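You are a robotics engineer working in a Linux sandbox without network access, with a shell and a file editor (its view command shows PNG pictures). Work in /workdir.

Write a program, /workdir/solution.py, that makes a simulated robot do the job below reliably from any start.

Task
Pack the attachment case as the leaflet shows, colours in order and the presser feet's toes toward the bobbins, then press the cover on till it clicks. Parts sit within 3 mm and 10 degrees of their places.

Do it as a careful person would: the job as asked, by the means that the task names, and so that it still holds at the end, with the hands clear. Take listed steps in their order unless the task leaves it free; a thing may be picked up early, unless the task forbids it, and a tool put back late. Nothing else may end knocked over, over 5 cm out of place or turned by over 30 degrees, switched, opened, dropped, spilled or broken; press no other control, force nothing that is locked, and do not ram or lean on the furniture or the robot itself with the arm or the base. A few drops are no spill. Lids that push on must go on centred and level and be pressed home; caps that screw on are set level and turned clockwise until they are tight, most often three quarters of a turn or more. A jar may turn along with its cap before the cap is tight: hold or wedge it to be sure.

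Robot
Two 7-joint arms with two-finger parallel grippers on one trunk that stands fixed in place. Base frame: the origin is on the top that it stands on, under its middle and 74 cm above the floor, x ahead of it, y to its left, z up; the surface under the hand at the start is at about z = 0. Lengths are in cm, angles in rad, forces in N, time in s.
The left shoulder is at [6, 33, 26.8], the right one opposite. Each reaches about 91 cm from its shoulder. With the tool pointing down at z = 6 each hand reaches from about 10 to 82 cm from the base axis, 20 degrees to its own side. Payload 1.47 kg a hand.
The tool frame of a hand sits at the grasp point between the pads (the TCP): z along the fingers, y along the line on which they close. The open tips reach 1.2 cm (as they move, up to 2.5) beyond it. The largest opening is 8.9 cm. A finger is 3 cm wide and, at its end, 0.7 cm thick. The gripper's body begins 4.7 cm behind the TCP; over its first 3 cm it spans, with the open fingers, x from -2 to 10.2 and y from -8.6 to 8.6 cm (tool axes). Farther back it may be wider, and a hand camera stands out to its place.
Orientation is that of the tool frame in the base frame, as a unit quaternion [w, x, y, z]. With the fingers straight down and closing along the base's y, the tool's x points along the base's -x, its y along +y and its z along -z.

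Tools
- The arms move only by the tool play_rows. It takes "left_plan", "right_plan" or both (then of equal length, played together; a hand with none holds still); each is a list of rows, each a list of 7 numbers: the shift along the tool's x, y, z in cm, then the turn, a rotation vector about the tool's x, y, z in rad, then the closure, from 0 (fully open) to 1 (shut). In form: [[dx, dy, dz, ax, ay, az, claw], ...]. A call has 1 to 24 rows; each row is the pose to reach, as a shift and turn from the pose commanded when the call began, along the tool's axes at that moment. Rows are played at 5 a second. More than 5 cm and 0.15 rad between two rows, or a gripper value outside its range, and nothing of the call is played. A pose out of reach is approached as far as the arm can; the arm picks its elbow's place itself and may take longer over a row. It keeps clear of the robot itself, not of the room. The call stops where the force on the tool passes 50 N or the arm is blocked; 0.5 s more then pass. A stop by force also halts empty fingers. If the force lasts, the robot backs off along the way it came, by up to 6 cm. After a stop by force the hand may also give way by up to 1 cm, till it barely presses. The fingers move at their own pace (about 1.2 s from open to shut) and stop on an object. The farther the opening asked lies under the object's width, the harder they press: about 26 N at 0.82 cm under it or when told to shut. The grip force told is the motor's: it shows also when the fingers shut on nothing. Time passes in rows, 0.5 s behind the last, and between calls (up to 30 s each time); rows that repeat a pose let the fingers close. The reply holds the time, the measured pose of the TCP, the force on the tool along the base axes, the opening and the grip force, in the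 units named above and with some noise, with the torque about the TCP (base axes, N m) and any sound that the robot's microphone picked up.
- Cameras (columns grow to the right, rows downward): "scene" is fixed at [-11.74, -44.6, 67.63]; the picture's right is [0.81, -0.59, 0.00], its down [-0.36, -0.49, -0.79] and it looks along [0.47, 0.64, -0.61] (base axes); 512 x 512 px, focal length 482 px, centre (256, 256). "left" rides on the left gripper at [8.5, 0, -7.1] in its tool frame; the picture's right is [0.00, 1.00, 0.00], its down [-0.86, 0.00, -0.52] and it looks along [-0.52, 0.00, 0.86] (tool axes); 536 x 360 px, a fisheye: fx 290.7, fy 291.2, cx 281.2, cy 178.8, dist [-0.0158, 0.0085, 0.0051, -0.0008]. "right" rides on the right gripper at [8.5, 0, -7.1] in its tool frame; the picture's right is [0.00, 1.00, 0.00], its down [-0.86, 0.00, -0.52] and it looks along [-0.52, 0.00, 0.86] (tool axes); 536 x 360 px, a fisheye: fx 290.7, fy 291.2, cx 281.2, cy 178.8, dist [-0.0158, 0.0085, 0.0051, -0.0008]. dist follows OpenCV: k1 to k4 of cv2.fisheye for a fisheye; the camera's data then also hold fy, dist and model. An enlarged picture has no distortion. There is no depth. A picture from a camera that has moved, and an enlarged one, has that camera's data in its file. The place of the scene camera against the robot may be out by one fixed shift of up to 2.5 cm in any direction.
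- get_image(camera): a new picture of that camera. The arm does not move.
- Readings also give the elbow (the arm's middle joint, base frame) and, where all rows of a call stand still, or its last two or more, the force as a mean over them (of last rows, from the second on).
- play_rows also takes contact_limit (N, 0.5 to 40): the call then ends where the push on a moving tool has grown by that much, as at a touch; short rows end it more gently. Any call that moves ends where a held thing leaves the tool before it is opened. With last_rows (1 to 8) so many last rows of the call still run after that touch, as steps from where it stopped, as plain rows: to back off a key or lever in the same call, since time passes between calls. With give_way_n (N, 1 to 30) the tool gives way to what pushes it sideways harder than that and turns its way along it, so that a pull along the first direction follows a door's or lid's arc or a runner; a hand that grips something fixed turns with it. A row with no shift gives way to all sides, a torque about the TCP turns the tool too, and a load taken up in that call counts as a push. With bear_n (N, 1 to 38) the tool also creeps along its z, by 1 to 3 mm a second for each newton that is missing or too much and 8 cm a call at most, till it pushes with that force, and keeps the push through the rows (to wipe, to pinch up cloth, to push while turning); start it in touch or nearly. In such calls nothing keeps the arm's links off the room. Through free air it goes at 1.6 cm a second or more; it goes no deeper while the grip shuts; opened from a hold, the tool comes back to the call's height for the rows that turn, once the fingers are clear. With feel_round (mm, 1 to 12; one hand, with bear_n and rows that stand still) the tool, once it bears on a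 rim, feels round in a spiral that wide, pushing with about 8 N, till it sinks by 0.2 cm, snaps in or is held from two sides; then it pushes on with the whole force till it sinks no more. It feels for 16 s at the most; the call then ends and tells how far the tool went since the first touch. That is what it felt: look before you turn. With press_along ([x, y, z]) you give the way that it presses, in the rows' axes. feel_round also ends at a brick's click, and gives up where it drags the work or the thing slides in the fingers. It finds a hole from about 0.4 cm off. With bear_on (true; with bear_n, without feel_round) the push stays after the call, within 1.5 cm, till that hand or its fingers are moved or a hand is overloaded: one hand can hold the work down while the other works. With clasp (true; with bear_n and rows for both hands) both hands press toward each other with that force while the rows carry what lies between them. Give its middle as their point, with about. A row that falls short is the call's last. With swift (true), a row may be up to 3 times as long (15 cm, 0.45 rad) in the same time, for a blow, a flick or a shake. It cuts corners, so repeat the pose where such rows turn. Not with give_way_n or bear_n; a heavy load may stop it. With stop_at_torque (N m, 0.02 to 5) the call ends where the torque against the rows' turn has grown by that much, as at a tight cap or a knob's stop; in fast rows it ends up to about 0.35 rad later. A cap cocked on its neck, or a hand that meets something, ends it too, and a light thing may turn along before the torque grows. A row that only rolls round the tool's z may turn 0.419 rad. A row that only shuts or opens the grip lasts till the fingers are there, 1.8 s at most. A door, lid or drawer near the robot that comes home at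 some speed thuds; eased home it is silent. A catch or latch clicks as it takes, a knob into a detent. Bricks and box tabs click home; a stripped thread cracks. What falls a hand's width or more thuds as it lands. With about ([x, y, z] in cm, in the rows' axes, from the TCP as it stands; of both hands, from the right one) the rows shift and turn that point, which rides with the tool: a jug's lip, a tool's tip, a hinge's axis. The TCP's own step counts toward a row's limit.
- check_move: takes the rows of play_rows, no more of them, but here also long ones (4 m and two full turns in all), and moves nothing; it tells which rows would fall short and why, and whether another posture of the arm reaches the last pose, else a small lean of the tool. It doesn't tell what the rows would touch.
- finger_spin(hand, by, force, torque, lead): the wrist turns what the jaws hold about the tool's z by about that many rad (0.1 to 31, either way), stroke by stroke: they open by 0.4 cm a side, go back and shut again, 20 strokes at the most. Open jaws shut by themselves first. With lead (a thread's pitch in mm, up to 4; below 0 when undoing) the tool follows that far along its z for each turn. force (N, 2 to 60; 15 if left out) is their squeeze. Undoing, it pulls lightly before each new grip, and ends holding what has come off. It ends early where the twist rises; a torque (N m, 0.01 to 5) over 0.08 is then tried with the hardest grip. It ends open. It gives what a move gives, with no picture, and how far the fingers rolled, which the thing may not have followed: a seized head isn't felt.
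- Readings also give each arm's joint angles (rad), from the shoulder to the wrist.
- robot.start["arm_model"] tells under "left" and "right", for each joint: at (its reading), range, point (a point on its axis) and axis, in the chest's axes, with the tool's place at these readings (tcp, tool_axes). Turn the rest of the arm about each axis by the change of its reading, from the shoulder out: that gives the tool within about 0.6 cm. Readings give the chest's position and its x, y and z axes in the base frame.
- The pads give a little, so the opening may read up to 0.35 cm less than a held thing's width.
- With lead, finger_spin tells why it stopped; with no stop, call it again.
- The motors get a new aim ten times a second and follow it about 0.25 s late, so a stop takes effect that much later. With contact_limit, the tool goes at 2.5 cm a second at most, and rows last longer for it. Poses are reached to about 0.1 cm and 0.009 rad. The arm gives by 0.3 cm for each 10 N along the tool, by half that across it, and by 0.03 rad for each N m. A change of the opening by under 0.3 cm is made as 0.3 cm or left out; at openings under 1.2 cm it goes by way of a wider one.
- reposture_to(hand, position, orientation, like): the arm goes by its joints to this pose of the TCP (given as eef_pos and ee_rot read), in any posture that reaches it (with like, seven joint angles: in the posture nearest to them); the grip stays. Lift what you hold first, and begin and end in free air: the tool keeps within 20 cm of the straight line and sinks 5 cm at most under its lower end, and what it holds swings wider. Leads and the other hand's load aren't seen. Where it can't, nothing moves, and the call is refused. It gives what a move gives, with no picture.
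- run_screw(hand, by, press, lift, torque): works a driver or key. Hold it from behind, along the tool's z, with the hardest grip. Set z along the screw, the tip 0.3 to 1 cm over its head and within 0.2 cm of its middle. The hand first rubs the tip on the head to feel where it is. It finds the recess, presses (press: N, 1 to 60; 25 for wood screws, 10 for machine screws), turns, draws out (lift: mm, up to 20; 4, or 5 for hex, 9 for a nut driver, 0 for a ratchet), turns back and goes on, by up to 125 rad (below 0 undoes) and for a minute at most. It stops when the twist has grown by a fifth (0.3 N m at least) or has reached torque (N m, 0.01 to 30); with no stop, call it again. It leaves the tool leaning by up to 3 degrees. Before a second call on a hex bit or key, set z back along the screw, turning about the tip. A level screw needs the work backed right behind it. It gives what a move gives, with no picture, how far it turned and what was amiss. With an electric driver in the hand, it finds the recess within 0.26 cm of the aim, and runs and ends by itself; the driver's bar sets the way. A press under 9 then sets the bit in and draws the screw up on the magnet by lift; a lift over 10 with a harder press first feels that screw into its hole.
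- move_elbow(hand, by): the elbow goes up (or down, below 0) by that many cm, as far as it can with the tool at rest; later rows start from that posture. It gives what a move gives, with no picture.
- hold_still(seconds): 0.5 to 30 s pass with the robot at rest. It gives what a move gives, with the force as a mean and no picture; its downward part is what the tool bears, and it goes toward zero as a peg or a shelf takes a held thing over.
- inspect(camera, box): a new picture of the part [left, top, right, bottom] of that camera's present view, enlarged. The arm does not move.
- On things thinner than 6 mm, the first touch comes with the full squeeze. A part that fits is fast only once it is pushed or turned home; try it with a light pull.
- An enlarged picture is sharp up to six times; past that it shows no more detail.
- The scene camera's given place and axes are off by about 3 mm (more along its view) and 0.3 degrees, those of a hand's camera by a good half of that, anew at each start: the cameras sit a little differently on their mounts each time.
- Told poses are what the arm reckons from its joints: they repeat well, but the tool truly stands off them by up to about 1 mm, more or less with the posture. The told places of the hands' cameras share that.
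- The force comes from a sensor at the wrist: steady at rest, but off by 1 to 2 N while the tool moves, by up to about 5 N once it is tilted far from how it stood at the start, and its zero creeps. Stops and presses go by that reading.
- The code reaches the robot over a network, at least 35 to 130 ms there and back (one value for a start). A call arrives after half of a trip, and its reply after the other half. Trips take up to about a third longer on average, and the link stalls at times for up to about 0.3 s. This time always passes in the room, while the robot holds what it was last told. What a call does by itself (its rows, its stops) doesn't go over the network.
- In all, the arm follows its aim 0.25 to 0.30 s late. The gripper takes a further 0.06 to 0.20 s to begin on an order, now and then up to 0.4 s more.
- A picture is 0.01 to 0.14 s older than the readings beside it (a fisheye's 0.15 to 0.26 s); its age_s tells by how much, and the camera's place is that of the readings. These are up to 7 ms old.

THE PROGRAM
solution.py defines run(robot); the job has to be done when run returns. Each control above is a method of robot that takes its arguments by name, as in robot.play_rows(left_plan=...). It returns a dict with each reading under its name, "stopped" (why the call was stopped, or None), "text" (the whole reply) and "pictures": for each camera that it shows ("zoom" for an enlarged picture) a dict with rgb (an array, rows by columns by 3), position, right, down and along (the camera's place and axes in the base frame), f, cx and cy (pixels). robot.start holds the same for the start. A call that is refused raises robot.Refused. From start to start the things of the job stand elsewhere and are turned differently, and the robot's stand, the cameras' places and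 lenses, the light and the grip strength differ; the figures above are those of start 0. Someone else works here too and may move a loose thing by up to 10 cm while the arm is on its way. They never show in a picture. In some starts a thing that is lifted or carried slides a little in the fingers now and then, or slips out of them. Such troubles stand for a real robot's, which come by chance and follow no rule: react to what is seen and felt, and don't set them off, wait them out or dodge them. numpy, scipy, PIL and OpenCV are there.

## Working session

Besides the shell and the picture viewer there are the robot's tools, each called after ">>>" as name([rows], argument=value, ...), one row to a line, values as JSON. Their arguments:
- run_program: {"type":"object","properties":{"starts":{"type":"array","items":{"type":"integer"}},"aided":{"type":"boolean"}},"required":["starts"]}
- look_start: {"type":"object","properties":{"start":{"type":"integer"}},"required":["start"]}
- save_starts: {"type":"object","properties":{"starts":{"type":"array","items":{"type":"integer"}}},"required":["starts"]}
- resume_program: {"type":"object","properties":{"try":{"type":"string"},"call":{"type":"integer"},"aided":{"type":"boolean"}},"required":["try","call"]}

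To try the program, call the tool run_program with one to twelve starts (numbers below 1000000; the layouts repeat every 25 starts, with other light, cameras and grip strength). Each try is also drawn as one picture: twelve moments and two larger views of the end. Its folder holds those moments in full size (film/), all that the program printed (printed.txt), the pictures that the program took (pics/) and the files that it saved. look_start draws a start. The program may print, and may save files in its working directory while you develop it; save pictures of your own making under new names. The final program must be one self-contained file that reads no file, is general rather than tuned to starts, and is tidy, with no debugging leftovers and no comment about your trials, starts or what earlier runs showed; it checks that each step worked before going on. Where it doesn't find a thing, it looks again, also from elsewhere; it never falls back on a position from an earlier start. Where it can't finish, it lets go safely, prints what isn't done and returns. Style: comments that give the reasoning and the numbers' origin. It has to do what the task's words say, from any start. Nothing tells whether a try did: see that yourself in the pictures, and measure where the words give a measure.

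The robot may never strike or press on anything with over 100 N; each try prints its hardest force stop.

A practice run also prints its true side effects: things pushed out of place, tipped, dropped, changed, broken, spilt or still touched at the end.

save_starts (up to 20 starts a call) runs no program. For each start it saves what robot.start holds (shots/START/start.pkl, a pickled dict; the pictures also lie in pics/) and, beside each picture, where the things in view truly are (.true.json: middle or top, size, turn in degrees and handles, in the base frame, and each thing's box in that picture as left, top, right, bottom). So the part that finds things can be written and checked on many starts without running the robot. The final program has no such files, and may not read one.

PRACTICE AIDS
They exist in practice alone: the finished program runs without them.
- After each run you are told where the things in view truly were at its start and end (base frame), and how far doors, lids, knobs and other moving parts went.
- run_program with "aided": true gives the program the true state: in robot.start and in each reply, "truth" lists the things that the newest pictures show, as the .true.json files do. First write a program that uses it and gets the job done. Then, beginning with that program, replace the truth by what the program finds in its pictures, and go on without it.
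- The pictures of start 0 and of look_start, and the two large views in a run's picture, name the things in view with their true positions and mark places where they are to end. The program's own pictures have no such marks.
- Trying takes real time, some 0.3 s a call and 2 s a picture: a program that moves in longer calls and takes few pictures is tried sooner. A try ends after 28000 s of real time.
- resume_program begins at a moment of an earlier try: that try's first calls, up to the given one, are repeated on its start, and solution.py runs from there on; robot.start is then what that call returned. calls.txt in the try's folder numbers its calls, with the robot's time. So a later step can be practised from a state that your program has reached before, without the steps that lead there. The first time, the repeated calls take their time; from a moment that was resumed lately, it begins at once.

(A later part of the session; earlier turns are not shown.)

```bash
cd /workdir && cat src/d_arm.py src/e_room.py
```

```text
# ----------------------------------------------------------------------------
# An arm with its hand and camera
# ----------------------------------------------------------------------------

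OPEN = 8.9
# The hand camera in the tool frame, as described: it looks 31 degrees in toward the fingers.
MOUNT = pose((8.5, 0, -7.1), (0, -0.5428, 0)) @ pose(turn=(0, 0, PI / 2))
# Kept from the joints' stops (rad): at one the robot would swing its elbow out, except at the elbow's own.
OFF_STOPS = np.array([0.12, 0.12, 0.12, 0.06, 0.12, 0.12, 0.12])
# How far (cm) the elbow is under its highest place: at the first a long move halts to raise it,
# and move_elbow leaves about the second.
WANDERED, RAISED = 1.3, 0.65


class Mishap(Exception):
    """A step did not work out; the job looks again and goes on from what it then sees."""


def hand_pose(position, yaw, tilt=0.0):
    """Fingers down, the camera looking toward yaw; a tilt of 0.54 turns its view straight down."""
    return upright(*position, yaw) @ pose(turn=(0, PI + tilt, 0))


def heading(T):
    """The yaw of hand_pose: the line on which the jaws close stays about level."""
    return np.arctan2(-T[0, 1], T[1, 1])


def backed(T, cm):
    return T @ pose((0, 0, -cm))


class Arm:
    def __init__(self, robot, name):
        self.robot, self.name = robot, name
        model, chest = robot.start["arm_model"][name], np.array(robot.start["chest position"])
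        self.pivots, self.axes = np.array(model["point"]) + chest, np.array(model["axis"])
        self.zero, self.limits = np.array(model["at"]), np.array(model["range"]).T
        # With the third joint past a quarter turn, the elbow would fold over to its other side.
        self.limits[:, 2] = -1.7, 1.7
        self.home = pose(model["tcp"] + chest)
        self.home[:3, :3] = Rotation.from_matrix(np.transpose(model["tool_axes"])).as_matrix()
        self.shoulder = self.pivots[0]
        self.side = np.sign(self.shoulder[1])
        self.mount, self.calibrated, self.parked = MOUNT, False, False
        self.asked, self.heard, self.aim = OPEN, "", self.home
        self.read(robot.start)

    def ask(self, control, **arguments):
        try:
            return getattr(self.robot, control)(**arguments)
        except self.robot.Refused as refusal:
            raise Mishap(f"{control} was refused: {refusal}") from refusal

    def read(self, reply):
        w, x, y, z = reply[self.name + "_ee_rot"]
        self.T = pose(reply[self.name + "_eef_pos"], Rotation.from_quat([x, y, z, w]).as_rotvec())
        self.joints = np.array(reply[self.name + "_joint angles"])
        self.gap = reply[self.name + "_finger_gap"]
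        self.force = np.array(reply[self.name + "_contact_force"])
        self.stopped = reply["stopped"]
        self.heard += str(reply.get("heard") or "")
        # Rows count from the commanded pose, which is not told. Each move ends some 0.3 mm off it,
        # anew each time, so a reading corrects the reckoning only in part unless the move was cut short.
        off = inverse(self.aim) @ self.T
        kept = not self.stopped and norm(off[:3, 3]) < 0.2 and norm(turn_of(off)) < 0.02
        self.aim = self.aim @ pose(0.3 * off[:3, 3], 0.3 * turn_of(off)) if kept else self.T
        self.time = reply["time"]  # DBG
        if (self.stopped and "as was asked" not in self.stopped) or reply.get("heard"): log(self.name, "STOP", self.stopped, "HEARD", reply.get("heard"), "at", self.T[:3, 3].round(2), "gap", self.gap, "F", self.force)  # DBG

    def chain(self, joints):
        """The tool's pose and the joints' pivots and axes at these joint angles."""
        R, shift = np.eye(3), np.zeros(3)
        pivots, axes = np.empty((7, 3)), np.empty((7, 3))
        for i, angle in enumerate(joints - self.zero):
            pivots[i], axes[i] = R @ self.pivots[i] + shift, R @ self.axes[i]
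            R = R @ cv2.Rodrigues(self.axes[i] * angle)[0]
            shift = pivots[i] - R @ self.pivots[i]
        T = pose(shift)
        T[:3, :3] = R
        return T @ self.home, pivots, axes

    def solve(self, joints, goal, rounds=5, free=1):
        """The joint angles at a nearby goal, or None. Like the robot, it moves the (free) joints least."""
        # A joint that starts close to its stop may stay that close.
        low = np.minimum(self.limits[0] + OFF_STOPS, joints - 0.02)
        high = np.maximum(self.limits[1] - OFF_STOPS, joints + 0.02)
        for _ in range(rounds):
            T, pivots, axes = self.chain(joints)
            # 30 cm, about a link's length, weigh as much as one rad.
            error = np.r_[(goal - T)[:3, 3] / 30, cv2.Rodrigues(goal[:3, :3] @ T[:3, :3].T)[0].ravel()]
            if norm(error) < 0.003:
                return joints if ((low < joints) & (joints < high)).all() else None
            J = np.vstack([np.cross(axes, T[:3, 3] - pivots).T / 30, axes.T]) * free
            step = J.T @ np.linalg.solve(J @ J.T + 1e-4 * np.eye(6), error)
            joints = joints + step / max(abs(step).max() / 0.3, 1)
        return None

    def posture(self, T):
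        """The joint angles at T with the elbow at its highest, where the third joint is at 0; or None."""
        guess = np.array([-self.side * self.bearing(T), 0, 0, 2.0, 0, 1.0, self.side * self.twist(T)])
        return self.solve(np.clip(guess, -2.9, 2.9), T, 20, np.arange(7) != 2)

    def sag(self, joints):
        """How far the elbow is under the top of its circle round the line from shoulder to wrist."""
        _, pivots, _ = self.chain(joints)
        line, upper = unit(pivots[5] - pivots[1]), pivots[3] - pivots[1]
        spoke = upper - line * (line @ upper)
        return norm(spoke) * norm(line[:2]) - spoke[2]

    def raised(self, joints, T):
        """The joint angles to be expected after raise_elbow; the sag grows with the square of the swing."""
        top = self.posture(T)
        if top is None:
            return None
        guess = top + (joints - top) * np.sqrt(RAISED / self.sag(joints))
        return self.solve(guess, T, 10, np.arange(7) != 2)

    def raise_elbow(self):
        """Left to itself the elbow wanders aside. At its highest it is in line with the hand, away from walls."""
        if self.sag(self.joints) > RAISED:
            before = self.joints  # DBG
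            self.read(self.ask("move_elbow", hand=self.name, by=20))
            log("elbow", self.name, "%.2f %.2f" % (self.sag(before), self.sag(self.joints)), before, self.joints[:3])  # DBG

    def links(self, joints):
        """Middles of balls that, 7 cm in radius, take in the arm from shoulder to flange."""
        _, pivots, axes = self.chain(joints)
        bend = pivots[4] + axes[4] * (axes[4] @ (pivots[3] - pivots[4]))
        knots = (pivots[1], pivots[2], pivots[3], bend, pivots[4], pivots[6])
        return np.vstack([np.linspace(a, b, n) for a, b, n in zip(knots, knots[1:], (5, 2, 2, 7, 3))])

    def bearing(self, T):
        return np.arctan2(T[1, 3] - self.shoulder[1], T[0, 3] - self.shoulder[0])

    def twist(self, T):
        """About the last joint's angle: 0 with the camera on the far side, at its stop near pi."""
        return wrap(heading(T) - self.bearing(T) - PI)

    def over(self, point, twist, tilt):
        return hand_pose(point, self.bearing(pose(point)) + PI + twist, tilt)

    def aimed(self, point, twist, tilt, distance):
        """A pose from which the camera has a point in the middle of its picture."""
        T = self.over(point, twist, tilt)
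        return shifted(T, point - apply(T @ MOUNT, distance * EZ))

    def rows(self, poses):
        closure = float(np.clip(1 - self.asked / OPEN, 0, 1))
        rows, last = [], np.zeros(3)
        for T in poses:
            step = inverse(self.aim) @ T
            turn = turn_of(step)
            # Past half a circle the vector would flip, and the robot would turn the other way round.
            last = min(turn, turn - 2 * PI * unit(turn), key=lambda v: norm(v - last))
            rows.append([*map(float, (*step[:3, 3], *last)), closure])
        return {self.name + "_plan": rows}

    def play(self, poses, **options):
        """Runs through the poses, a row each; returns why it was stopped, or None."""
        # 20 rows a call keep a call's turn under half a circle.
        for start in range(0, len(poses), 20):
            rows = between(self.aim, poses[start], 4.9, 0.148)
            if len(rows) > 2:
                raise Mishap("the arm fell short of its way")
            rows += poses[start + 1:start + 20]
            reply = self.ask("play_rows", **self.rows(rows), **options)
            self.aim = rows[-1]
            self.read(reply)
            if self.stopped:
                return self.stopped
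        return None

    def follow(self, poses):
        """A move through free air; a row at rest at its end lets the arm settle."""
        if self.play(poses + poses[-1:]):
            raise Mishap("the move was stopped: " + self.stopped)
        if norm((self.T - poses[-1])[:3, 3]) > 0.6:
            raise Mishap("the arm fell short of its goal")

    def sweep(self, poses):
        """A long move, in legs after each of which the elbow is raised."""
        while poses:
            joints, rows = self.joints, 0
            while rows < len(poses) and (rows < 4 or joints is None or self.sag(joints) < WANDERED):
                joints, rows = joints if joints is None else self.solve(joints, poses[rows]), rows + 1
            self.follow(poses[:rows])
            poses = poses[rows:]
            if poses:
                self.raise_elbow()

    def go(self, goal, cm=1.5):
        self.follow(between(self.aim, goal, cm))

    def feel(self, goal, cm, newtons):
        """Goes toward goal in rows of so many cm; returns whether a push of so many newtons stopped it."""
        return bool(self.play(between(self.aim, goal, cm) + [goal], contact_limit=newtons))

    def set_gap(self, gap):
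        self.asked = min(gap, OPEN)
        self.play([self.aim] * 3)

    def would_follow(self, *legs):
        """Asks the robot, which knows its reach and its own body best; it takes 24 rows."""
        picks = [leg[i] for leg in legs for i in np.unique(np.linspace(0, len(leg) - 1, 11).astype(int))]
        try:
            reply = self.ask("check_move", **self.rows(picks))
        except Mishap:
            return False
        if "every row is in reach" not in reply["text"]: log("check", reply["text"][:300])  # DBG
        return "fall short" not in reply["text"]

    def view(self, picture):
        # The told camera pose is off by more than the tool's pose with the mount behind it.
        view = View(picture, self.T @ self.mount, [(gripper_shape(self.gap), self.T)])
        keep(self, view)  # DBG
        return view

    def look(self):
        return self.view(self.ask("get_image", camera=self.name)["pictures"][self.name])

    def zoom(self, point, radius):
        """An enlarged picture of a ball round a point, as far as the camera has it in view."""
        whole = View(self.robot.start["pictures"][self.name], self.T @ self.mount)
        middle, half = whole.pixels(point), radius * whole.scale_at(point)
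        size = np.array(whole.image.shape[1::-1]) - 1
        middle = np.clip(middle, 4, size - 4)
        box = np.r_[np.maximum(middle - half, 0), np.minimum(middle + half, size)]
        return self.view(self.ask("inspect", camera=self.name, box=[int(v) for v in box])["pictures"]["zoom"])


# ----------------------------------------------------------------------------
# The room, and ways through it
# ----------------------------------------------------------------------------

LINK = 8.5  # kept free round the arm's middle line: 7 cm of housing and 1.5 to spare
ROW = 2.5  # cm a row in transit, which is 12 cm a second
CLEAR = 8.5  # fingertips this high pass over all that is loose; the cover is the tallest, with 7 cm
TALL = 27.0  # the leaflet's height; whatever else stands on the table is taken to be as tall
HIGH = 36.0  # a TCP this high clears it, wherever it stands
CELL, CORNER, CELLS = 0.5, np.array([-20, -110]), (240, 440)  # the grid of all maps; x runs down the rows


def cell_of(points):
    index = np.rint((points[..., :2] - CORNER) / CELL).astype(int)
    return np.clip(index[..., 0], 0, CELLS[0] - 1), np.clip(index[..., 1], 0, CELLS[1] - 1)


def cell_points(z):
    rows, columns = np.indices(CELLS)
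    return np.dstack([rows * CELL + CORNER[0], columns * CELL + CORNER[1], np.full(CELLS, z)])


def disc(radius):
    n = round(radius / CELL)
    return (np.hypot(*np.mgrid[-n:n + 1, -n:n + 1]) < n + 0.5).astype(np.uint8)


def opened(mask, radius):
    """The parts of a map's mask that hold a disc of this radius."""
    return cv2.morphologyEx(mask.astype(np.uint8), cv2.MORPH_OPEN, disc(radius)) > 0


def stand_shape():
    """The robot's own fixed parts: the mast with its plate, and the arms' columns."""
    shape = Shape(1)
    shape.cone(0, 0, 4.9, 4.9, 0, 7)
    shape.box(-3, 0, 18.6, 5, 0, 9.3)
    shape.box(-5, 0, 14.6, 5, 9.3, 60)
    for y in (-33, 33):
        shape.cone(6, y, 6.4, 6.4, 0, 18)
        shape.cone(6, y, 9.5, 9.5, 18, 34)
    return shape


@lru_cache(maxsize=None)
def hand_points(gap, step):
    """Points on the hand, its camera and the wrist, at most step apart on the fingers."""
    bulk = Shape(1)
    bulk.box(7, 0, 7, 8, -10.5, -5.7)
    bulk.cone(0, 0, 5, 5, -22, -13)
    fingers = gripper_shape(gap).skin(step)
    coarse = gripper_shape(gap).skin(1.4)
    return np.vstack([fingers[fingers[:, 2] > -2], coarse[coarse[:, 2] <= -2], bulk.skin(1.8)])


def heights_of(bodies, margin):
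    """A map of the highest of the (shape, pose) pairs within margin of each cell."""
    heights = np.zeros(CELLS, np.float32)
    solids = [apply(T, corners) for shape, T in bodies for corners in shape.corners()]
    for solid in sorted(solids, key=lambda points: points[:, 2].max()):
        hull = cv2.convexHull(np.stack(cell_of(solid)[::-1], 1).astype(np.int32))
        cv2.fillConvexPoly(heights, hull, float(solid[:, 2].max()))
    return cv2.dilate(heights, disc(margin))


def distances(body, points):
    """Distance of each point from a (shape, pose) pair, up to 2 cm."""
    shape, T = body
    local, result = apply(inverse(T), points), np.full(points.shape[:-1], 2.0)
    near = ((local > shape.bounds[0] - 2) & (local < shape.bounds[1] + 2)).all(-1)
    if near.any():
        result[near] = np.minimum(shape.distance(local[near]), 2.0)
    return result


def apply_each(poses, points):
    return points @ poses[:, :3, :3].transpose(0, 2, 1) + poses[:, None, :3, 3]


def rows_through(knots):
    legs = [between(a, b, 1.4 * ROW, 0.14) for a, b in zip(knots, knots[1:]) if abs(a - b).max() > 0.002]
    return sum(legs, []) or knots[-1:]


def level_way(arm, start, joints, goal, bow, turning):
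    """Poses a row apart on a line bowed sideways by bow; the wrist turns in the given part of it."""
    t = np.linspace(0, 1, 41)
    a, b = start[:3, 3], goal[:3, 3]
    # A hand that only turns on the spot bows toward or away from the robot.
    aside = unit(np.cross(EZ, b - a + 0.5 * EY))
    points = a + np.outer(t, b - a) + bow * np.outer(np.sin(PI * t), aside)
    # The last joint tells which way round the wrist stands; it can't pass through pi.
    twist = arm.side * joints[6] + wrap(arm.twist(start) - arm.side * joints[6])
    done = np.interp(t, turning, (0, 1))
    bearing = np.unwrap(np.arctan2(*(points - arm.shoulder)[:, 1::-1].T))
    yaw = bearing + PI + twist + done * (arm.twist(goal) - twist)
    leans = [turn_of(inverse(hand_pose(a, heading(T))) @ T) for T in (start, goal)]
    lean = leans[0] + np.outer(done, leans[1] - leans[0])
    turn = np.hypot(np.diff(yaw), norm(np.diff(lean, axis=0)))
    rows = np.r_[0, np.cumsum(np.maximum(norm(np.diff(points, axis=0)) / ROW, turn / 0.13) + 1e-6)]
    at = np.linspace(0, rows[-1], int(rows[-1]) + 2)
    samples = np.array([np.interp(at, rows, column) for column in np.c_[points, yaw, lean].T]).T
    return np.array([hand_pose(s[:3], s[3]) @ pose(turn=s[4:]) for s in samples])


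class Room:
    def __init__(self, arms, things):
        self.arms, self.things = arms, things
        self.stand, self.leaflet, self.clutter = [(stand_shape(), np.eye(4))], [], []
        self.seen, self.bare = np.zeros(CELLS, bool), np.zeros(CELLS, bool)
        # Walls may stand just beyond what the arms now take up, until table is seen farther out.
        taken = np.vstack([self.balls(arm, arm.joints) for arm in arms])
        self.low, self.high = taken[:, :2].min(0) - LINK, taken[:, :2].max(0) + LINK
        self.low[0] = -np.inf

    @staticmethod
    def balls(arm, joints):
        """The arm's links, and two more balls for the hand."""
        return np.vstack([arm.links(joints), apply(arm.chain(joints)[0], [(3, 0, -8), (0, 0, -3)])])

    def other(self, arm):
        return next(a for a in self.arms if a is not arm)

    def fixed(self):
        return self.stand + self.leaflet + self.clutter

    def loose(self, but=()):
        return [(thing.body, thing.T) for thing in self.things if thing.T is not None and thing not in but]

    def within_walls(self, points):
        """Distance of each point from the nearest wall."""
        return np.minimum(points[..., :2] - self.low, self.high - points[..., :2]).min(-1)

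    def take_in(self, chart):
        """Moves the walls out to the table's visible edge, less 3 cm of green glow on their feet."""
        self.seen |= chart.seen
        self.bare |= chart.table
        table = chart.main_table()[:, :2]
        if len(table):
            self.low, self.high = np.minimum(self.low, table.min(0) + 3), np.maximum(self.high, table.max(0) - 3)

    def mark_clutter(self):
        """Boxes over all that is larger than a part, was never seen as table, and isn't a known thing."""
        self.clutter, points, shape = [], cell_points(0), Shape(1)
        # Seen from above at a slant, a known thing hides up to 7 cm of table round it.
        self.bare |= heights_of(self.fixed() + self.loose(), 7) > 0
        # Behind x = 15 the robot's own body is in the pictures, and the table ends.
        unknown = opened(self.seen & ~self.bare & (self.within_walls(points) > 0) & (points[..., 0] > 15), 4)
        for row in range(0, CELLS[0], 8):
            ends = np.flatnonzero(np.diff(np.r_[0, unknown[row:row + 8].any(0), 0])) * CELL + CORNER[1]
            for y0, y1 in ends.reshape(-1, 2):
                shape.box((row + 4) * CELL + CORNER[0], (y0 + y1) / 2, 8 * CELL, y1 - y0, 0, TALL)
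        self.clutter = [(shape, np.eye(4))] if shape.solids else []
        log("clutter", len(shape.solids), shape.solids and shape.bounds)  # DBG

    def clearances(self, points, but):
        """Least distance of the points from the walls and from each body, up to 2 cm."""
        return np.array([min(self.within_walls(points).min(), 2.0)]
                        + [distances(body, points).min() for body in self.fixed() + self.loose(but)])

    def elbow_room(self, arm, postures, alone):
        """Least distance of the arm's middle line from the walls, the table, the other arm and each tall thing.

        If it is to be alone, only the other arm's shoulder counts: the rest can get out of the way.
        """
        balls, other = np.array([self.balls(arm, joints) for joints in postures]), self.other(arm)
        links, others = balls[:, :-2], self.balls(other, other.joints)[:1 if alone else None]
        # The last five balls are the wrist and the hand, which are slimmer than the arm.
        apart = norm(balls[..., None, :] - others).min((0, 2)) - np.where(np.arange(balls.shape[1]) < balls.shape[1] - 5, 7, 4.5)
        gaps = [self.within_walls(links).min(), links[..., 2].min() - 1.5, apart.min()]
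        return np.array(gaps + [shape.distance(apply(inverse(T), links)).min() for shape, T in self.leaflet + self.clutter])

    def posture(self, arm, T):
        """The arm's joint angles at T, if it reaches there and has room; else None."""
        joints = arm.posture(T)
        # With the sixth joint near 0 the wrist is stretched straight, and can't bend sideways.
        if joints is None or joints[5] < 0.2:
            return None
        return joints if self.elbow_room(arm, [joints], True).min() >= LINK else None

    def rollout(self, arm, joints, poses, alone=False):
        """The joint angles after the poses; None if the arm can't follow or would come near something."""
        postures = [joints]
        for T in poses:
            joints = arm.solve(postures[-1], T)
            # Near a singular posture a small step of the tool swings the joints far.
            if joints is None or abs(joints - postures[-1]).max() > 0.4:
                self.why = ("ik", len(postures), len(poses), postures[-1].round(2))  # DBG
                return None
            postures.append(joints)
            if arm.sag(joints) > WANDERED and (raised := arm.raised(joints, T)) is not None:
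                postures.append(raised)
        # An arm that is close to something to begin with may need a little of its spare to get away.
        least = np.minimum(self.elbow_room(arm, postures[:1], alone) - 0.7, LINK)
        self.why = ("room", self.elbow_room(arm, postures, alone).round(1), least.round(1))  # DBG
        return postures[-1] if (self.elbow_room(arm, postures, alone) >= least).all() else None

    def route(self, arm, start, joints, goal, points, floor, but=(), alone=False):
        """The poses of a way from start to goal and the joint angles at its end, or None.

        The hand's and its load's points stay above floor, and 1 cm above the loose things that they
        pass over. Of the bowed ways and the timings of the wrist's turn the shortest and lowest wins.
        """
        if not self.hand_passes([goal], points, but):
            return None
        heights = np.maximum(heights_of(self.loose(but), 1.5) + 1.0, floor)
        ways = []
        for bow, turning in product((0, 7, -7, 15, -15, 26, -26), ((0, 1), (0, 0.35), (0.65, 1), (0.35, 0.65))):
            poses = level_way(arm, start, joints, goal, bow, turning)
            placed = apply_each(poses, points)
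            lack = np.maximum((heights[cell_of(placed)] - placed[..., 2]).max(1), 0)
            for least in (0, 10, 28):
                # The arm lags by a row or two and cuts corners, so it rises that much sooner.
                lift = maximum_filter1d(np.maximum(lack, least - placed[..., 2].min(1)), 5, mode="nearest")
                if least == 0 or least > max(floor, placed[..., 2].min()):
                    ways.append((len(poses) + 0.15 * lift.sum() + lift.max(), poses, lift))
        ways = (rows_through([start, *(shifted(T, z * EZ) for T, z in zip(poses, lift)), goal])
                for _, poses, lift in sorted(ways, key=first))
        for rows in islice((rows for rows in ways if self.hand_passes([start] + rows, points, but)), 10):
            end = self.rollout(arm, joints, rows, alone)
            if end is not None:
                return rows, end
            log("rollout failed", self.why)  # DBG
        log("no route", arm.name, start[:3, 3].round(1), goal[:3, 3].round(1), joints)  # DBG
        return None

    def hand_passes(self, poses, points, but):
        """Whether the points keep 1 cm from walls and fixed things; less only near an end that is closer."""
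        poses = np.array(poses)
        placed = apply_each(poses, points)
        free = np.min([self.within_walls(placed)] + [distances(body, placed) for body in self.fixed()], axis=(0, 2))
        ends = [free[i] - 0.1 + 0.1 * norm(poses[:, :3, 3] - poses[i, :3, 3]) for i in (0, -1)]
        if free[-1] < 0.05 or (free < np.minimum(np.minimum(*ends), 1.0)).any():
            return False
        # The last rows come down among the loose things.
        return all(distances(body, placed[-3:]).min() > 0.1 for body in self.loose(but))

    def rise(self, arm):
        """Takes an empty hand out from among the things, so that it can open and turn freely."""
        lack = CLEAR - apply(arm.T, hand_points(round(arm.gap, 1), 1.0))[:, 2].min()
        if lack > 0.3:
            arm.go(shifted(arm.T, lack * EZ), ROW)

    def travel(self, arm, goal, floor=CLEAR):
        """Takes an empty hand, wide open, to goal if there is a way."""
        self.rise(arm)
        arm.raise_elbow()
        way = self.route(arm, arm.T, arm.joints, goal, hand_points(OPEN, 1.0), floor)
        if way is None or not arm.would_follow(way[0]):
            return False
        arm.asked, arm.parked = OPEN, False
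        arm.sweep(way[0])
        return True

    def park(self, arm):
        """Out of the other arm's way, as far to its own side as the walls allow."""
        # A hand that is high up makes the elbow lean back; by a near wall it has to stay low.
        places = product(arm.side * np.array([1.0, 0.6, 0.2, -0.1, -0.4]), ((40, HIGH), (38, 14), (30, 14)))
        for bearing, (reach, z) in () if arm.parked else places:
            T = arm.over(arm.shoulder * (1, 1, 0) + (reach * np.cos(bearing), reach * np.sin(bearing), z), 0, 0)
            if self.posture(arm, T) is not None and self.travel(arm, T):
                arm.raise_elbow()
                log("parked", arm.name, bearing, reach, z)  # DBG
                break
        arm.parked = True
```

```bash
cd /workdir && cat src/f_find.py
```

```text
# ----------------------------------------------------------------------------
# Finding things in a picture
# ----------------------------------------------------------------------------

def tints(rgb):
    """Greenness, blueness and brightness as logarithms, so that shade changes only the last."""
    r, g, b = np.moveaxis(np.log(np.asarray(rgb, np.float32) + 3), -1, 0)
    return np.stack([g - (r + b) / 2, b - r, (r + g + b) / 3], -1)


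def blurred(image, cm):
    return cv2.GaussianBlur(image.astype(np.float32), (0, 0), cm / CELL)


def peaks(points, strength, least):
    """The points of a map's peaks that are 2.5 cm apart or more, the strongest first."""
    top = (strength == cv2.dilate(strength, disc(2.5))) & (strength > least)
    return list(points[top][np.argsort(-strength[top])])


def silhouette(shape, T, view, grow=0.0):
    """The pixels that a posed shape covers, grown by so many cm."""
    mask = np.zeros(view.image.shape[:2], np.uint8)
    for corners in shape.corners():
        cv2.fillConvexPoly(mask, cv2.convexHull(np.rint(view.pixels(apply(T, corners))).astype(np.int32)), 1)
    if grow:
        return cv2.distanceTransform(1 - mask, cv2.DIST_L2, 3) <= grow * view.scale_at(T[:3, 3])
    return mask > 0


class Chart:
    """A picture laid out on the grid, as if all it shows were at height z."""

    def __init__(self, view, z=0.0):
        self.view, self.points = view, cell_points(z)
        self.uv, ray = view.pixels(self.points).astype(np.float32), self.points - view.eye
        # Beyond 63 degrees from the vertical, things hide each other and smear out.
        self.seen = view.inside(self.uv, 3) & (norm(ray[..., :2]) < -2 * ray[..., 2])
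        self.seen[self.seen] = view.sees(self.points[self.seen])
        self.tint = tints(self.laid_out(view.smooth))
        # The table is the commonest green: 0.06 to 0.13 of greenness, by light and camera.
        soft = blurred(self.tint, 0.6)
        greenish = soft[self.seen & (abs(soft[..., 0] - 0.11) < 0.07)]
        self.green = np.median(greenish, 0) if len(greenish) > 50 else np.array([0.1, 0, 4.5])
        self.table = self.seen & (norm((soft - self.green) / (0.04, 0.09, 0.7)) < 1)

    def laid_out(self, image):
        return cv2.remap(image.astype(np.float32), self.uv, None, cv2.INTER_LINEAR)

    @cached_property
    def oddness(self):
        """How unlike the bare table round it each cell is (1 is clearly so), and how much of that there is."""
        bare = opened(self.table, 1.0)
        for _ in range(2):
            weight = blurred(bare, 2.0)
            around = blurred(self.tint * bare[..., None], 2.0) / (weight[..., None] + 1e-6)
            # These spreads are some three times the grain's and the soft shadows'.
            odd = norm((self.tint - around) / (0.05, 0.08, 0.17))
            bare &= odd < 1
        return odd, weight

    def empty_at(self, point):
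        near = norm(self.points[..., :2] - point[:2]) < 1.2
        return (self.table & (self.oddness[0] < 0.7))[near].all()

    def specks(self, known):
        """Where something of a part's size lies on the table, other than the known (shape, pose) pairs."""
        odd, weight = self.oddness
        foreign = cv2.morphologyEx(((odd > 1) | (weight < 0.02) | ~self.seen).astype(np.uint8), cv2.MORPH_CLOSE, disc(0.5))
        # What holds a disc of 6 cm is too large for a part.
        explained = cv2.dilate(opened(foreign, 3.0).astype(np.uint8), disc(0.5)) > 0
        for shape, T in known:
            explained |= self.laid_out(silhouette(shape, T, self.view, 0.6)) > 0.5
        strength = blurred(np.clip(odd - 0.6, 0, 1.5) * ~explained * self.seen, 0.7)
        return [point for point in peaks(self.points, strength, 0.3) if weight[cell_of(point)] > 0.15]

    def main_table(self):
        """The points of the largest stretch of bare table."""
        _, labels = cv2.connectedComponents(opened(self.table, 2.0).astype(np.uint8))
        sizes = np.bincount(labels[labels > 0], minlength=2)
        return self.points[labels == sizes[1:].argmax() + 1]


def match(evidence, weights, size, yaws):
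    """Score and pose at which a pattern of weights(x, y) suits a map best; a full match scores 1."""
    n = round(size / CELL)
    x, y = np.mgrid[-n:n + 1, -n:n + 1] * CELL
    found = []
    for yaw in yaws:
        c, s = np.cos(yaw), np.sin(yaw)
        pattern = weights(c * x + s * y, c * y - s * x).astype(np.float32)
        score = cv2.filter2D(evidence.astype(np.float32), -1, pattern / abs(pattern).sum(), borderType=cv2.BORDER_CONSTANT)
        i, j = np.unravel_index(score.argmax(), CELLS)
        found.append((score[i, j], upright(*CORNER + np.array([i, j]) * CELL, 0, yaw)))
    return max(found, key=first)


def within(x, y, width, length):
    return (abs(x) < width / 2) & (abs(y) < length / 2)


def spot_case(view, parts):
    """Score and rough pose of the case: dark foam on lighter table, broken by its pockets."""
    def weights(x, y):
        local = np.dstack([x, y, np.full_like(x, 1.8)])
        pockets = np.any([p.shape.distance(apply(inverse(p.seat), local)) < 0 for p in parts if not p.on_peg], 0)
        return 2.0 * within(x, y, 21, 14.6) - within(x, y, 24, 17.6) - 2.0 * pockets

    chart = Chart(view, FOAM_TOP)
    dark = np.clip((chart.green[2] - 0.35 - chart.tint[..., 2]) / 0.2, -1, 1) * chart.seen
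    return match(dark, weights, 15, np.arange(72) * PI / 36)


def spot_cover(view):
    """Score and rough pose of the cover: a bar 0.6 bluer than the table, amid a shell 0.1 bluer."""
    def weights(x, y):
        return 6.0 * within(x, y, 7, 1.6) - (within(x, y, 12, 9) & ~within(x, y, 9, 4))

    chart = Chart(view, 6.5)
    _, blue, bright = np.moveaxis(blurred(chart.tint - chart.green, 0.3), -1, 0)
    evidence = 1.0 * (blue > 0.3) - ((abs(blue - 0.11) < 0.07) & (bright > -0.4))
    return match(evidence * chart.seen, weights, 8, np.arange(24) * PI / 24)


def spot_leaflet(charts, where):
    """Score and pose of the leaflet, from the line on which its face meets the table."""
    def weights(x, y):
        return (1.0 * within(x, y - 1.25, 42, 2) - within(x, y + 1.25, 42, 2)
                - 4.0 * within(abs(x) - 23, y - 1.25, 3, 2))

    paper = [c.seen & ~c.table & (c.tint[..., 2] > c.green[2] - 0.25) for c in charts]
    evidence = sum(1.0 * p - c.table for p, c in zip(paper, charts)) / np.maximum(sum(c.seen for c in charts), 1)
    score, T = match(evidence * where, weights, 26, np.arange(144) * PI / 72)
    for reach in (1.5, 0.6):
        T = fit(leaflet_shape(), T, [chart.view for chart in charts], (0.5, 0.3, 0.01, 1e-4, 1e-4, 0.01), reach)
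    return score, T


def strays(view, case, parts):
    """Where something lies on the case that is neither foam, pocket, peg nor a packed part."""
    def slab(part, z, more):
        kind, _, _, a, b, _, _ = part.shape.solids[0]
        shape = Shape(1)
        shape.solids.append((kind, 0, 0, a + more, b + more, z, z))
        return silhouette(shape, case @ part.seat, view)

    top, peg = Shape(1), Shape(1)
    top.box(0, 0, 19.2, 12.8, FOAM_TOP, FOAM_TOP)
    peg.cone(0, 0, 0.45, 0.45, 0, 1.1)
    foam, depth = silhouette(top, case, view), FOAM_TOP - POCKET_FLOOR
    floors, free = np.zeros_like(foam), np.ones_like(foam)
    for part in parts:
        if part.packed:
            free &= ~silhouette(part.shape, case @ part.seat, view, 0.25)
        if part.on_peg:
            foam &= ~silhouette(peg, case @ part.seat, view)
        else:
            foam &= ~slab(part, depth, 0.25)
            floors |= slab(part, 0, -0.1) & slab(part, depth, -0.1)
    tint, odd = tints(view.smooth), np.zeros(foam.shape, np.float32)
    # The spreads are three times the grain's, which is coarser on the dark foam.
    for region, spread in ((foam & free, (0.1, 0.2, 0.45)), (floors & free, (0.08, 0.14, 0.5))):
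        if region.any():
            odd[region] = np.clip(norm((tint[region] - np.median(tint[region], 0)) / spread) - 0.7, 0, 1)
    chart = Chart(view, FOAM_TOP + 0.6)
    odd = chart.laid_out(cv2.GaussianBlur(odd, (0, 0), 0.6 * view.scale_at(case[:3, 3])))
    return peaks(chart.points, odd * chart.seen, 0.15)


def hued(view, hue):
    """The pixels within 28 degrees of a hue; for None, those of bare metal or black."""
    h, saturation, value = cv2.split(cv2.cvtColor(view.smooth / 255, cv2.COLOR_RGB2HSV))
    # Table and metal stay under 0.2 of saturation, the coloured parts over 0.3; black is too grainy to tell.
    coloured = (saturation > 0.25) & (value > 0.12)
    return ~coloured if hue is None else coloured & (abs((h - hue + 180) % 360 - 180) < 28)


def merit(part, T, view):
    """How well a picture shows a part at T: the support of its edges, if it has the right colour."""
    covered = silhouette(part.shape, T, view)
    share = hued(view, part.hue)[covered].mean() if covered.any() else 0
    return support(part.shape, T, view) * min(1, share / (0.85 if part.hue is None else 0.15)) ** 2


def lettering_suits(part, T, view):
    """Whether a pack shows letters on its top and on no other long face; its edges don't tell the faces apart."""
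    for face in (EZ, -EZ, EY, -EY):
        line = apply(T, part.middle + face * np.ptp(part.shape.bounds, axis=0) / 2 + np.linspace(-1.7, 1.7, 70)[:, None] * EX)
        seen = view.sees(line)
        if (T[:3, :3] @ face) @ unit(view.eye - line[35]) > 0.3 and seen.sum() > 30:
            rgb = view.sample(view.pixels(line)[None])[0]
            white = gaussian_filter1d(rgb.min(1) / (rgb.max(1) + 10), 0.7)
            # Along a face's middle the whiteness ripples by 0.08 or more with letters, by about 0.01 without.
            if (abs(white - gaussian_filter1d(white, 6))[seen].mean() > 0.035) != (face[2] > 0):
                return False
    return True


def joint_merit(part, T, views):
    """The mean merit in several pictures; each may be 0.5 mm off, as the told poses are."""
    def in_view(view):
        own = fit(part.shape, T, [view], [0.04] * 3 + [1e-3] * 3, 0.06)
        return merit(part, own, view) * (0.6 if part.lettered and not lettering_suits(part, own, view) else 1)

    return np.mean([in_view(view) for view in views])


def locate(part, view, rough, span):
    """Merit and pose of a part that rests as at rough, but up to span away and, if it stands, turned any way."""
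    def spun(T, yaws):
        return [turned(T, apply(T, part.middle), yaw * EZ) for yaw in yaws]

    stands = lean_of(rough) < 0.06
    coarse = np.arange(0, max(part.alike, 0.1) - 0.01, PI / 12) if stands else [0]
    fine = np.linspace(-0.15, 0.15, 7) if part.alike or not stands else [0]
    found = []
    for _, T in scan(part.shape, spun(rough, coarse), view, span, 0.14)[:3]:
        T = scan(part.shape, spun(T, fine), view, 0.25, 0.05)[0][1]
        T = fit(part.shape, T, [view], (0.1, 0.1, 0.02, 0.002, 0.002, max(fine) + 0.002), 0.06, pose(apply(T, part.middle)))
        found.append((merit(part, T, view), T))
    return max(found, key=first)


@lru_cache(maxsize=None)
def stances(part, propped):
    """The ways a part can lie on a level top: on the faces of its hull or, propped on something, any way up."""
    hull = ConvexHull(part.shape.hull)
    a, b, c = np.moveaxis(hull.points[hull.simplices], 1, 0)
    downs = hull.equations[np.argsort(-norm(np.cross(b - a, c - a))), :3]
    if propped:
        # Steps of the golden angle spread 60 directions evenly over the sphere.
        z, angle = np.linspace(-0.98, 0.98, 60), 2.4 * np.arange(60)
        downs = np.vstack([downs, np.c_[np.sqrt(1 - z * z) * np.cos(angle), np.sqrt(1 - z * z) * np.sin(angle), z]])
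    if part.round:
        downs = np.c_[norm(downs[:, :2]), 0 * downs[:, 0], -abs(downs[:, 2]) if part.on_peg else downs[:, 2]]
    elif part.alike == PI:
        downs = downs * np.where(downs[:, :1] + 0.3 * downs[:, 1:2] < 0, (-1, -1, 1), 1)
    kept = []
    for down in downs:
        if all(down @ other < np.cos(0.25) for other in kept):
            kept.append(down)
    turns = [unit(np.cross(down, -EZ) + 1e-9 * EY) * np.arccos(np.clip(-down[2], -1, 1)) for down in kept]
    poses = [pose(turn=turn) @ pose(-part.middle) for turn in turns]
    return [shifted(T, -part.shape.lowest(T) * EZ) for T in poses]


def tumbled(part, views, near, floor, propped=False):
    """Merit and pose of a part that lies any way up on a floor of about that height, within 1.5 cm of near."""
    found = []
    for view in views:
        guesses = [scan(part.shape, [upright(*near[:2], floor, yaw) @ stance for yaw in np.arange(24) * PI / 12], view, 1.5, 0.16)[:2]
                   for stance in stances(part, propped)]
        for _, T in sorted(sum(guesses, []), key=first, reverse=True)[:12]:
            sight = unit(apply(T, part.middle) - view.eye)
            # One picture leaves the distance open, and with it the floor's height; a second one tells it.
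            for other in (other for other in views if other is not view):
                T = scan(part.shape, [T], other, 1.8, 0.1, [sight])[0][1]
            spread = (0.15, 0.15, 0.15 if len(views) > 1 else 0.05, 0.12, 0.12, 0.15)
            for reach in (0.2, 0.08):
                T = fit(part.shape, T, views, spread, reach, pose(apply(T, part.middle)))
            # It can't be in the table or in another thing; of the case's foam, the pockets take 0.35 cm away.
            corners = apply(T, part.shape.hull)
            if min([corners[:, 2].min()] + [distances(body, corners).min() for body in view.screens[1:]]) > -0.5:
                found.append((np.mean([support(part.shape, T, v) for v in views]), T))
    best = sorted(found, key=first, reverse=True)[:12]
    return max(((joint_merit(part, T, views), T) for _, T in best), key=first, default=(0.0, pose(near)))


def refine(shape, rough, view, span, turn):
    """Support and pose of a large flat thing that is within span (cm) and turn (rad) of rough."""
    poses = [rough @ pose(turn=angle * EZ) for angle in np.linspace(-turn, turn, 2 * round(turn / 0.03) + 1)]
    fits = [fit(shape, T, [view], (0.5, 0.5, 0.4, 0.01, 0.01, 0.03), 0.25)
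            for T in [rough] + [T for _, T in scan(shape, poses, view, span, 0.15)[:2]]]
    return max(((support(shape, T, view), T) for T in fits), key=first)
```

```bash
cd /workdir && cat src/g_scout.py
```

```text
# ----------------------------------------------------------------------------
# Keeping track of where everything is
# ----------------------------------------------------------------------------

SURE, LIKELY = 0.6, 0.36  # merits: wrong shapes stay under the first, and few right ones under the second
NEARBY = 72  # the job's parts lie within this of the case; the winder's own bobbins, 80 cm off and more, don't


def solve_mount(sights):
    """The mount and the case's pose that suit all (tool pose, case in the camera's frame) pairs."""
    def errors(x):
        # Spreads: the mount's as described, the table's height, and one sight's scatter.
        terms = [x[:3] / 0.4, x[3:6] / 0.004, x[8:9] / 0.05]
        for tool, seen in sights:
            off = inverse(upright(*x[6:])) @ tool @ MOUNT @ pose(x[:3], x[3:6]) @ seen
            terms += [off[:3, 3] / 0.025, turn_of(off) / 0.0025]
        return np.concatenate(terms)

    case = sights[-1][0] @ MOUNT @ sights[-1][1]
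    x = least_squares(errors, [0] * 6 + [*case[:2, 3], 0, yaw_of(case)], loss="soft_l1").x
    log("mount", len(sights), x, errors(x)[7:].reshape(-1, 6).std(0))  # DBG
    return MOUNT @ pose(x[:3], x[3:6]), upright(*x[6:])


class Scout:
    def __init__(self, arms):
        self.arms = arms
        self.parts, self.cover = job_parts(), job_cover()
        self.case = job_case(self.parts)
        self.room = Room(arms, [self.case, self.cover, *self.parts])
        self.untouched = True  # until then all parts stand as they were laid out

    def missing(self, least=SURE):
        return [thing for thing in self.room.things if thing.merit < least]

    def on_case(self, point, margin=0.0):
        return self.case.T is not None and within(*apply(inverse(self.case.T), point)[:2], 21 + 2 * margin, 14.6 + 2 * margin)

    def seat_for(self, part, like):
        return part.aligned(self.case.T @ part.seat, like)

    def screened(self, view, part, point):
        """The view, knowing what hides a part at a point. The cover hides nothing."""
        near = [t for t in (self.case, *self.parts) if t is not part and t.T is not None and t.body.distance(apply(inverse(t.T), point)) < 6]
        view.screens[1:] = [(thing.body, thing.T) for thing in near]
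        return view

    # --- places to look from

    def activate(self, arm):
        """Readies an arm for close work."""
        self.room.park(self.room.other(arm))
        arm.parked = False
        if not arm.calibrated and self.case.T is not None:
            self.calibrate(arm)

    def visit(self, lookouts):
        """Goes to one after another of those (arm, pose) pairs that it can reach, and yields the arm."""
        for arm, T in lookouts:
            if self.room.posture(arm, T) is not None:
                self.activate(arm)
                if self.room.travel(arm, T):
                    yield arm

    def by_turn(self):
        return sorted(self.arms, key=lambda arm: arm.parked)

    def around(self, point, distance):
        """Lookouts on a point from several sides, about 25 degrees off the vertical where that can be had."""
        return [(arm, arm.aimed(point, twist, tilt, distance)) for arm in self.by_turn()
                for tilt in (0.1, 0.5) for twist in (1.0, -1.0, 2.4, -2.4, 0)]

    def overview(self):
        """With a tilt of 0.3 a picture from up high spans about 1 m by 60 cm; three turns fill the circle."""
        return [(arm, hand_pose((x, arm.side * y, HIGH), yaw, 0.3)) for x, y in ((34, 23), (44, 4), (24, 8), (50, 24), (32, 46))
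                for arm in self.arms[::-1] for yaw in (PI, PI / 2, -PI / 2)]

    # --- looking for what is missing

    def survey(self):
        """The first look round, with both hands up high: it finds the walls, the leaflet and the things."""
        # The first two looks only turn the wrists, since the walls are not known yet.
        lookouts = [(arm, hand_pose((*arm.T[:2, 3], HIGH), PI, 0.2)) for arm in self.arms] + self.overview()
        charts, zoomed = [], []
        # Four looks at the least, so that walls and clutter are seen from both sides.
        while len(charts) < 4 or self.missing(SURE if len(charts) < 7 else LIKELY) or (len(charts) < 8 and not self.room.leaflet):
            reached = next((i for i, (arm, T) in enumerate(lookouts) if self.room.travel(arm, T, TALL + 3)), None)
            if reached is None:
                break
            charts.append(self.take_in(lookouts.pop(reached)[0], zoomed))
            if 4 <= len(charts) <= 8 and self.case.T is not None:
                # It stands by the case. Walls are as pale as paper, and the winder has a leaflet too.
                points = charts[0].points
                score, T = spot_leaflet(charts, (self.room.within_walls(points) > 0) & (norm(points - self.case.place) < 45))
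                self.room.leaflet = [(leaflet_body(), T)] if score > 0.65 else []
                log("leaflet", score, T[:2, 3], np.degrees(yaw_of(T)))  # DBG
        for thing in self.missing(LIKELY):
            thing.lose()
        log("survey", len(charts), self.room.low, self.room.high, *["\n   %s %.2f %s" % (t.name, t.merit, None if t.T is None else (t.T[:3, 3].round(2), round(np.degrees(yaw_of(t.T))))) for t in self.room.things])  # DBG
        for thing in self.room.things:
            thing.merit = float(thing.T is not None)
        self.room.mark_clutter()
        self.untouched = False

    def search(self, thing):
        """Looks for a thing round where it was last, then everywhere; returns whether it was found."""
        near = [] if thing.last_seen is None else self.around(thing.last_seen * (1, 1, 0), 30)
        rest = [lookout for arm in self.by_turn() for lookout in self.overview() if lookout[0] is arm]
        zoomed = []
        for lookouts, most in ((near, 4), (rest, None)):
            for arm in islice(self.visit(lookouts), most):
                self.look_round(arm, zoomed)
                if thing.T is not None:
                    return True
        return False

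    def look_round(self, arm, zoomed):
        """Takes in a picture, and has a close look at each part that turned up in it."""
        self.take_in(arm, zoomed)
        self.room.mark_clutter()
        for part in self.missing():
            if part.T is not None:
                self.study(part)

    def take_in(self, arm, zoomed):
        """Finds what is missing in one picture, with an enlarged one of each find; returns its chart."""
        tag("survey")  # DBG
        view = arm.look()
        table, chart = Chart(view), Chart(view, 0.8)
        self.room.take_in(table)
        for part in self.parts:
            if part.T is not None and not self.untouched and not part.packed and chart.empty_at(part.place):
                log("gone", part.name)  # DBG
                part.lose()
        specks = self.look_at_case(arm, view)
        self.look_at_cover(arm, view)
        known = [thing for thing in self.room.things if thing not in self.missing()]
        specks = chart.specks([(thing.body, thing.T) for thing in known]) + specks
        for speck in specks if self.case.T is not None else ():
            wanted = [part for part in self.missing() if part in self.parts]
            if wanted and norm(speck - self.case.place) < NEARBY and sum(norm(speck - point) < 2.5 for point in zoomed) < 3:
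                zoomed.append(speck)
                self.identify(arm, speck, wanted)
        return table

    def identify(self, arm, speck, wanted):
        """Tells which part a speck is. Parts that are known to be elsewhere compete too: they look much alike."""
        tag(("speck", speck))  # DBG
        view = self.screened(arm.zoom(speck, 4.5), None, speck) if not self.untouched else arm.zoom(speck, 4.5)
        floor = FOAM_TOP * self.on_case(speck)
        near = norm(np.indices(view.image.shape[1::-1]).T - view.pixels(speck)) < 1.5 * view.scale_at(speck)
        # Of two parts with one name, the one that is less sure gets the find.
        kinds = {part.name: part for part in sorted(self.parts, key=lambda p: p.merit, reverse=True)}.values()
        kinds = [part for part in kinds if hued(view, part.hue)[near].mean() > 0.06]
        finds = [(*locate(part, view, upright(*speck[:2], floor), 2.0), part) for part in kinds]
        if not self.untouched:
            finds += [(*tumbled(part, [view], speck, floor), part) for part in kinds if part in wanted]
        log("speck", speck, *["%s %.2f" % (f[2].name, f[0]) for f in finds])  # DBG
        score, T, part = max(finds, key=first, default=(0, None, None))
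        if part not in wanted or score < LIKELY / 2:
            return
        rivals = [p for p in self.parts if p.T is not None and norm(p.place - apply(T, part.middle)) < (2 if self.untouched else 0.8)]
        if score > max(p.merit for p in [part, *rivals]):
            for rival in rivals:
                rival.lose()
            # Once parts may have tumbled, one picture from afar is not enough to be sure.
            part.T, part.merit = T, score if self.untouched else score * SURE

    def study(self, part):
        """Two close looks from different sides tell how a part lies, and whether that is in its seat."""
        near, floor = part.place, FOAM_TOP * self.on_case(part.place)
        tag(("study", part.name, part.T))  # DBG
        views = [self.screened(arm.zoom(near, 4), part, near) for arm in islice(self.visit(self.around(near, 21)), 2)]
        part.lose()
        if not views:
            return
        score, T = tumbled(part, views, near, floor)
        if score < 0.7:
            # With so many more poses to choose from, some fit better by chance; hence the handicap.
            propped = tumbled(part, views, near, floor, True)
            score, T = propped if propped[0] > score + 0.08 else (score, T)
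        if part.on_peg and T[2, 2] < 0:
            T = turned(T, apply(T, part.middle), PI * T[:3, 0])
        log("study", part.name, len(views), "%.2f" % score, "at", apply(T, part.middle), "lean %.2f" % lean_of(T), "lowest %.2f" % part.shape.lowest(T))  # DBG
        if floor and self.in_seat(part, views, score):
            return
        if score > 0.45:
            if abs(part.shape.lowest(T)) < 0.25:
                level = upright(*apply(T, part.middle)[:2], part.middle[2], yaw_of(T)) @ pose(-part.middle)
                T = level if lean_of(T) < 0.12 else shifted(T, -part.shape.lowest(T) * EZ)
            part.T, part.merit = T, 1.0

    def in_seat(self, part, views, least=0.6):
        """Whether the pictures show a part in its seat, with at least that merit; if so, it counts as packed."""
        seat = self.case.T @ part.seat
        # It may lie within its pocket's play, or be tipped and ride on the rim; the freer fit has to be clearly better.
        fits = [(0.08, fit(part.shape, seat, views, (0.06, 0.06, 0.02, 0.005, 0.005, 0.03), 0.1)),
                (0, fit(part.shape, seat, views, (0.2, 0.2, 0.2, 0.1, 0.1, 0.15), 0.2))]
        score, T = max(((bonus + joint_merit(part, T, views), T) for bonus, T in fits), key=first)
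        off = norm(apply(T, part.shape.hull) - apply(self.seat_for(part, T), part.shape.hull)).max()
        log("in seat", part.name, views[0].n, "%.2f %.2f" % (score, off))  # DBG
        # The task allows 3 mm; on the rim, a corner is 3.5 mm up.
        if score < max(least, 0.55) or off > 0.27:
            return False
        part.T, part.merit, part.packed = seat, 1.0, True
        return True

    def see_again(self, arm, part):
        """A close look just before the grip: the part's exact pose, or None if it is not there."""
        if part is self.cover:
            return self.fit_cover(arm, part.T)
        tag(("pick", part.name, part.T))  # DBG
        view = self.screened(arm.zoom(part.place, 4), part, part.place)
        score, T = locate(part, view, part.T, 1.5)
        log("pick fit", view.n, "%.2f" % score, (T - part.T)[:3, 3], round(wrap(yaw_of(T) - yaw_of(part.T)), 2))  # DBG
        rivals = [p for p in self.parts if p.hue == part.hue and p.name != part.name and part.standing and score < 0.7]
        if score < 0.4 or any(locate(rival, view, part.T, 1.5)[0] > score for rival in rivals):
            return None
        return part.aligned(T, part.T) if part.standing else T

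    # --- the case and the cover

    def set_case(self, T):
        self.case.T, self.case.merit = T, 1.0
        for thing in self.room.things:
            if thing.packed:
                thing.T = T @ thing.seat

    def fit_case(self, view, rough, least=0.4):
        """Whether a picture shows the case within about 1 cm of rough; if so, its pose is made exact."""
        view.screens += [(part.body, rough @ part.seat) for part in self.parts if part.packed]
        score, T = refine(case_shape(self.parts), upright(*rough[:2, 3], 0, yaw_of(rough)), view, 1.2, 0.06)
        log("case fit", view.n, "%.2f" % score, T[:3, 3], turn_of(T @ pose(turn=PI / 2 * EZ)))  # DBG
        if score > least:
            self.set_case(T)
        return score > least

    def find_case(self, arm, view):
        """Whether the case shows anywhere in a whole picture."""
        score, rough = spot_case(view, self.parts)
        log("spot case", score, rough[:2, 3])  # DBG
        # With parts in their seats its two ends look alike from afar.
        return score > 0.3 and any(self.fit_case(arm.zoom(rough[:3, 3], 14), T, 0.55) for T in (rough, rough @ pose(turn=PI * EZ)))

    def look_at_case(self, arm, view):
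        """Makes sure of the case's place if it is in the picture; returns where strays lie on it."""
        if self.case.T is None:
            self.find_case(arm, view)
        if self.case.T is None or self.untouched or view.sees(apply(self.case.T, self.case.body.hull)).mean() < 0.95:
            return []
        tag("case")  # DBG
        close = arm.zoom(self.case.place, 13)
        if self.fit_case(close, self.case.T):
            return strays(close, self.case.T, self.parts)
        if not self.find_case(arm, view):
            self.case.lose()
        return []

    def fit_cover(self, arm, rough):
        """The cover's exact pose if it is within about 1 cm of rough, else None."""
        tag("cover")  # DBG
        score, T = refine(self.cover.shape, rough, arm.zoom(apply(rough, 5 * EZ), 14), 1.2, 0.12)
        log("cover fit", "%.2f" % score, T[:3, 3], turn_of(T))  # DBG
        return T if score > 0.5 else None

    def look_at_cover(self, arm, view):
        if self.cover.T is None:
            score, rough = spot_cover(view)
            self.cover.T = self.fit_cover(arm, rough) if score > 0.5 else None
            self.cover.merit = float(self.cover.T is not None)

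    def calibrate(self, arm):
        """Finds how the camera sits on its mount: seen from all round, the case must stay in one place."""
        tag("cal")  # DBG
        sights, way = [], -np.sign(arm.twist(arm.T))
        for twist, tilt, distance in ((-2.2, 0.5, 26), (-1.1, 0.1, 22), (0, 0.5, 20), (1.1, 0.1, 28), (2.2, 0.4, 23)):
            # A case that is far off or very near is in reach only with another tilt.
            poses = (arm.aimed(self.case.place, way * twist, t, distance) for t in (tilt, -0.15, 0.9))
            if any(self.room.posture(arm, T) is not None and self.room.travel(arm, T) for T in poses):
                view = arm.zoom(self.case.place, 13)
                if not self.fit_case(view, self.case.T):
                    self.case.lose()
                    raise Mishap("the case is not where it was")
                sights.append((arm.T, inverse(view.camera) @ self.case.T))
        arm.calibrated = True
        if len(sights) >= 2:
            arm.mount, T = solve_mount(sights)
            self.set_case(T)

    def review(self):
        """Makes sure that all parts are still in their seats; one that two looks don't show there is studied."""
        doubtful = list(self.parts)
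        tag("review")  # DBG
        for arm in islice(self.visit(self.around(self.case.place, 23)), 2):
            view = arm.zoom(self.case.place, 13)
            if not self.fit_case(view, self.case.T):
                self.case.lose()
                raise Mishap("the case is not where it was")
            doubtful = [part for part in doubtful if not self.in_seat(part, [self.screened(view, part, part.place)])]
            if not doubtful:
                break
        for part in doubtful:
            self.study(part)
```

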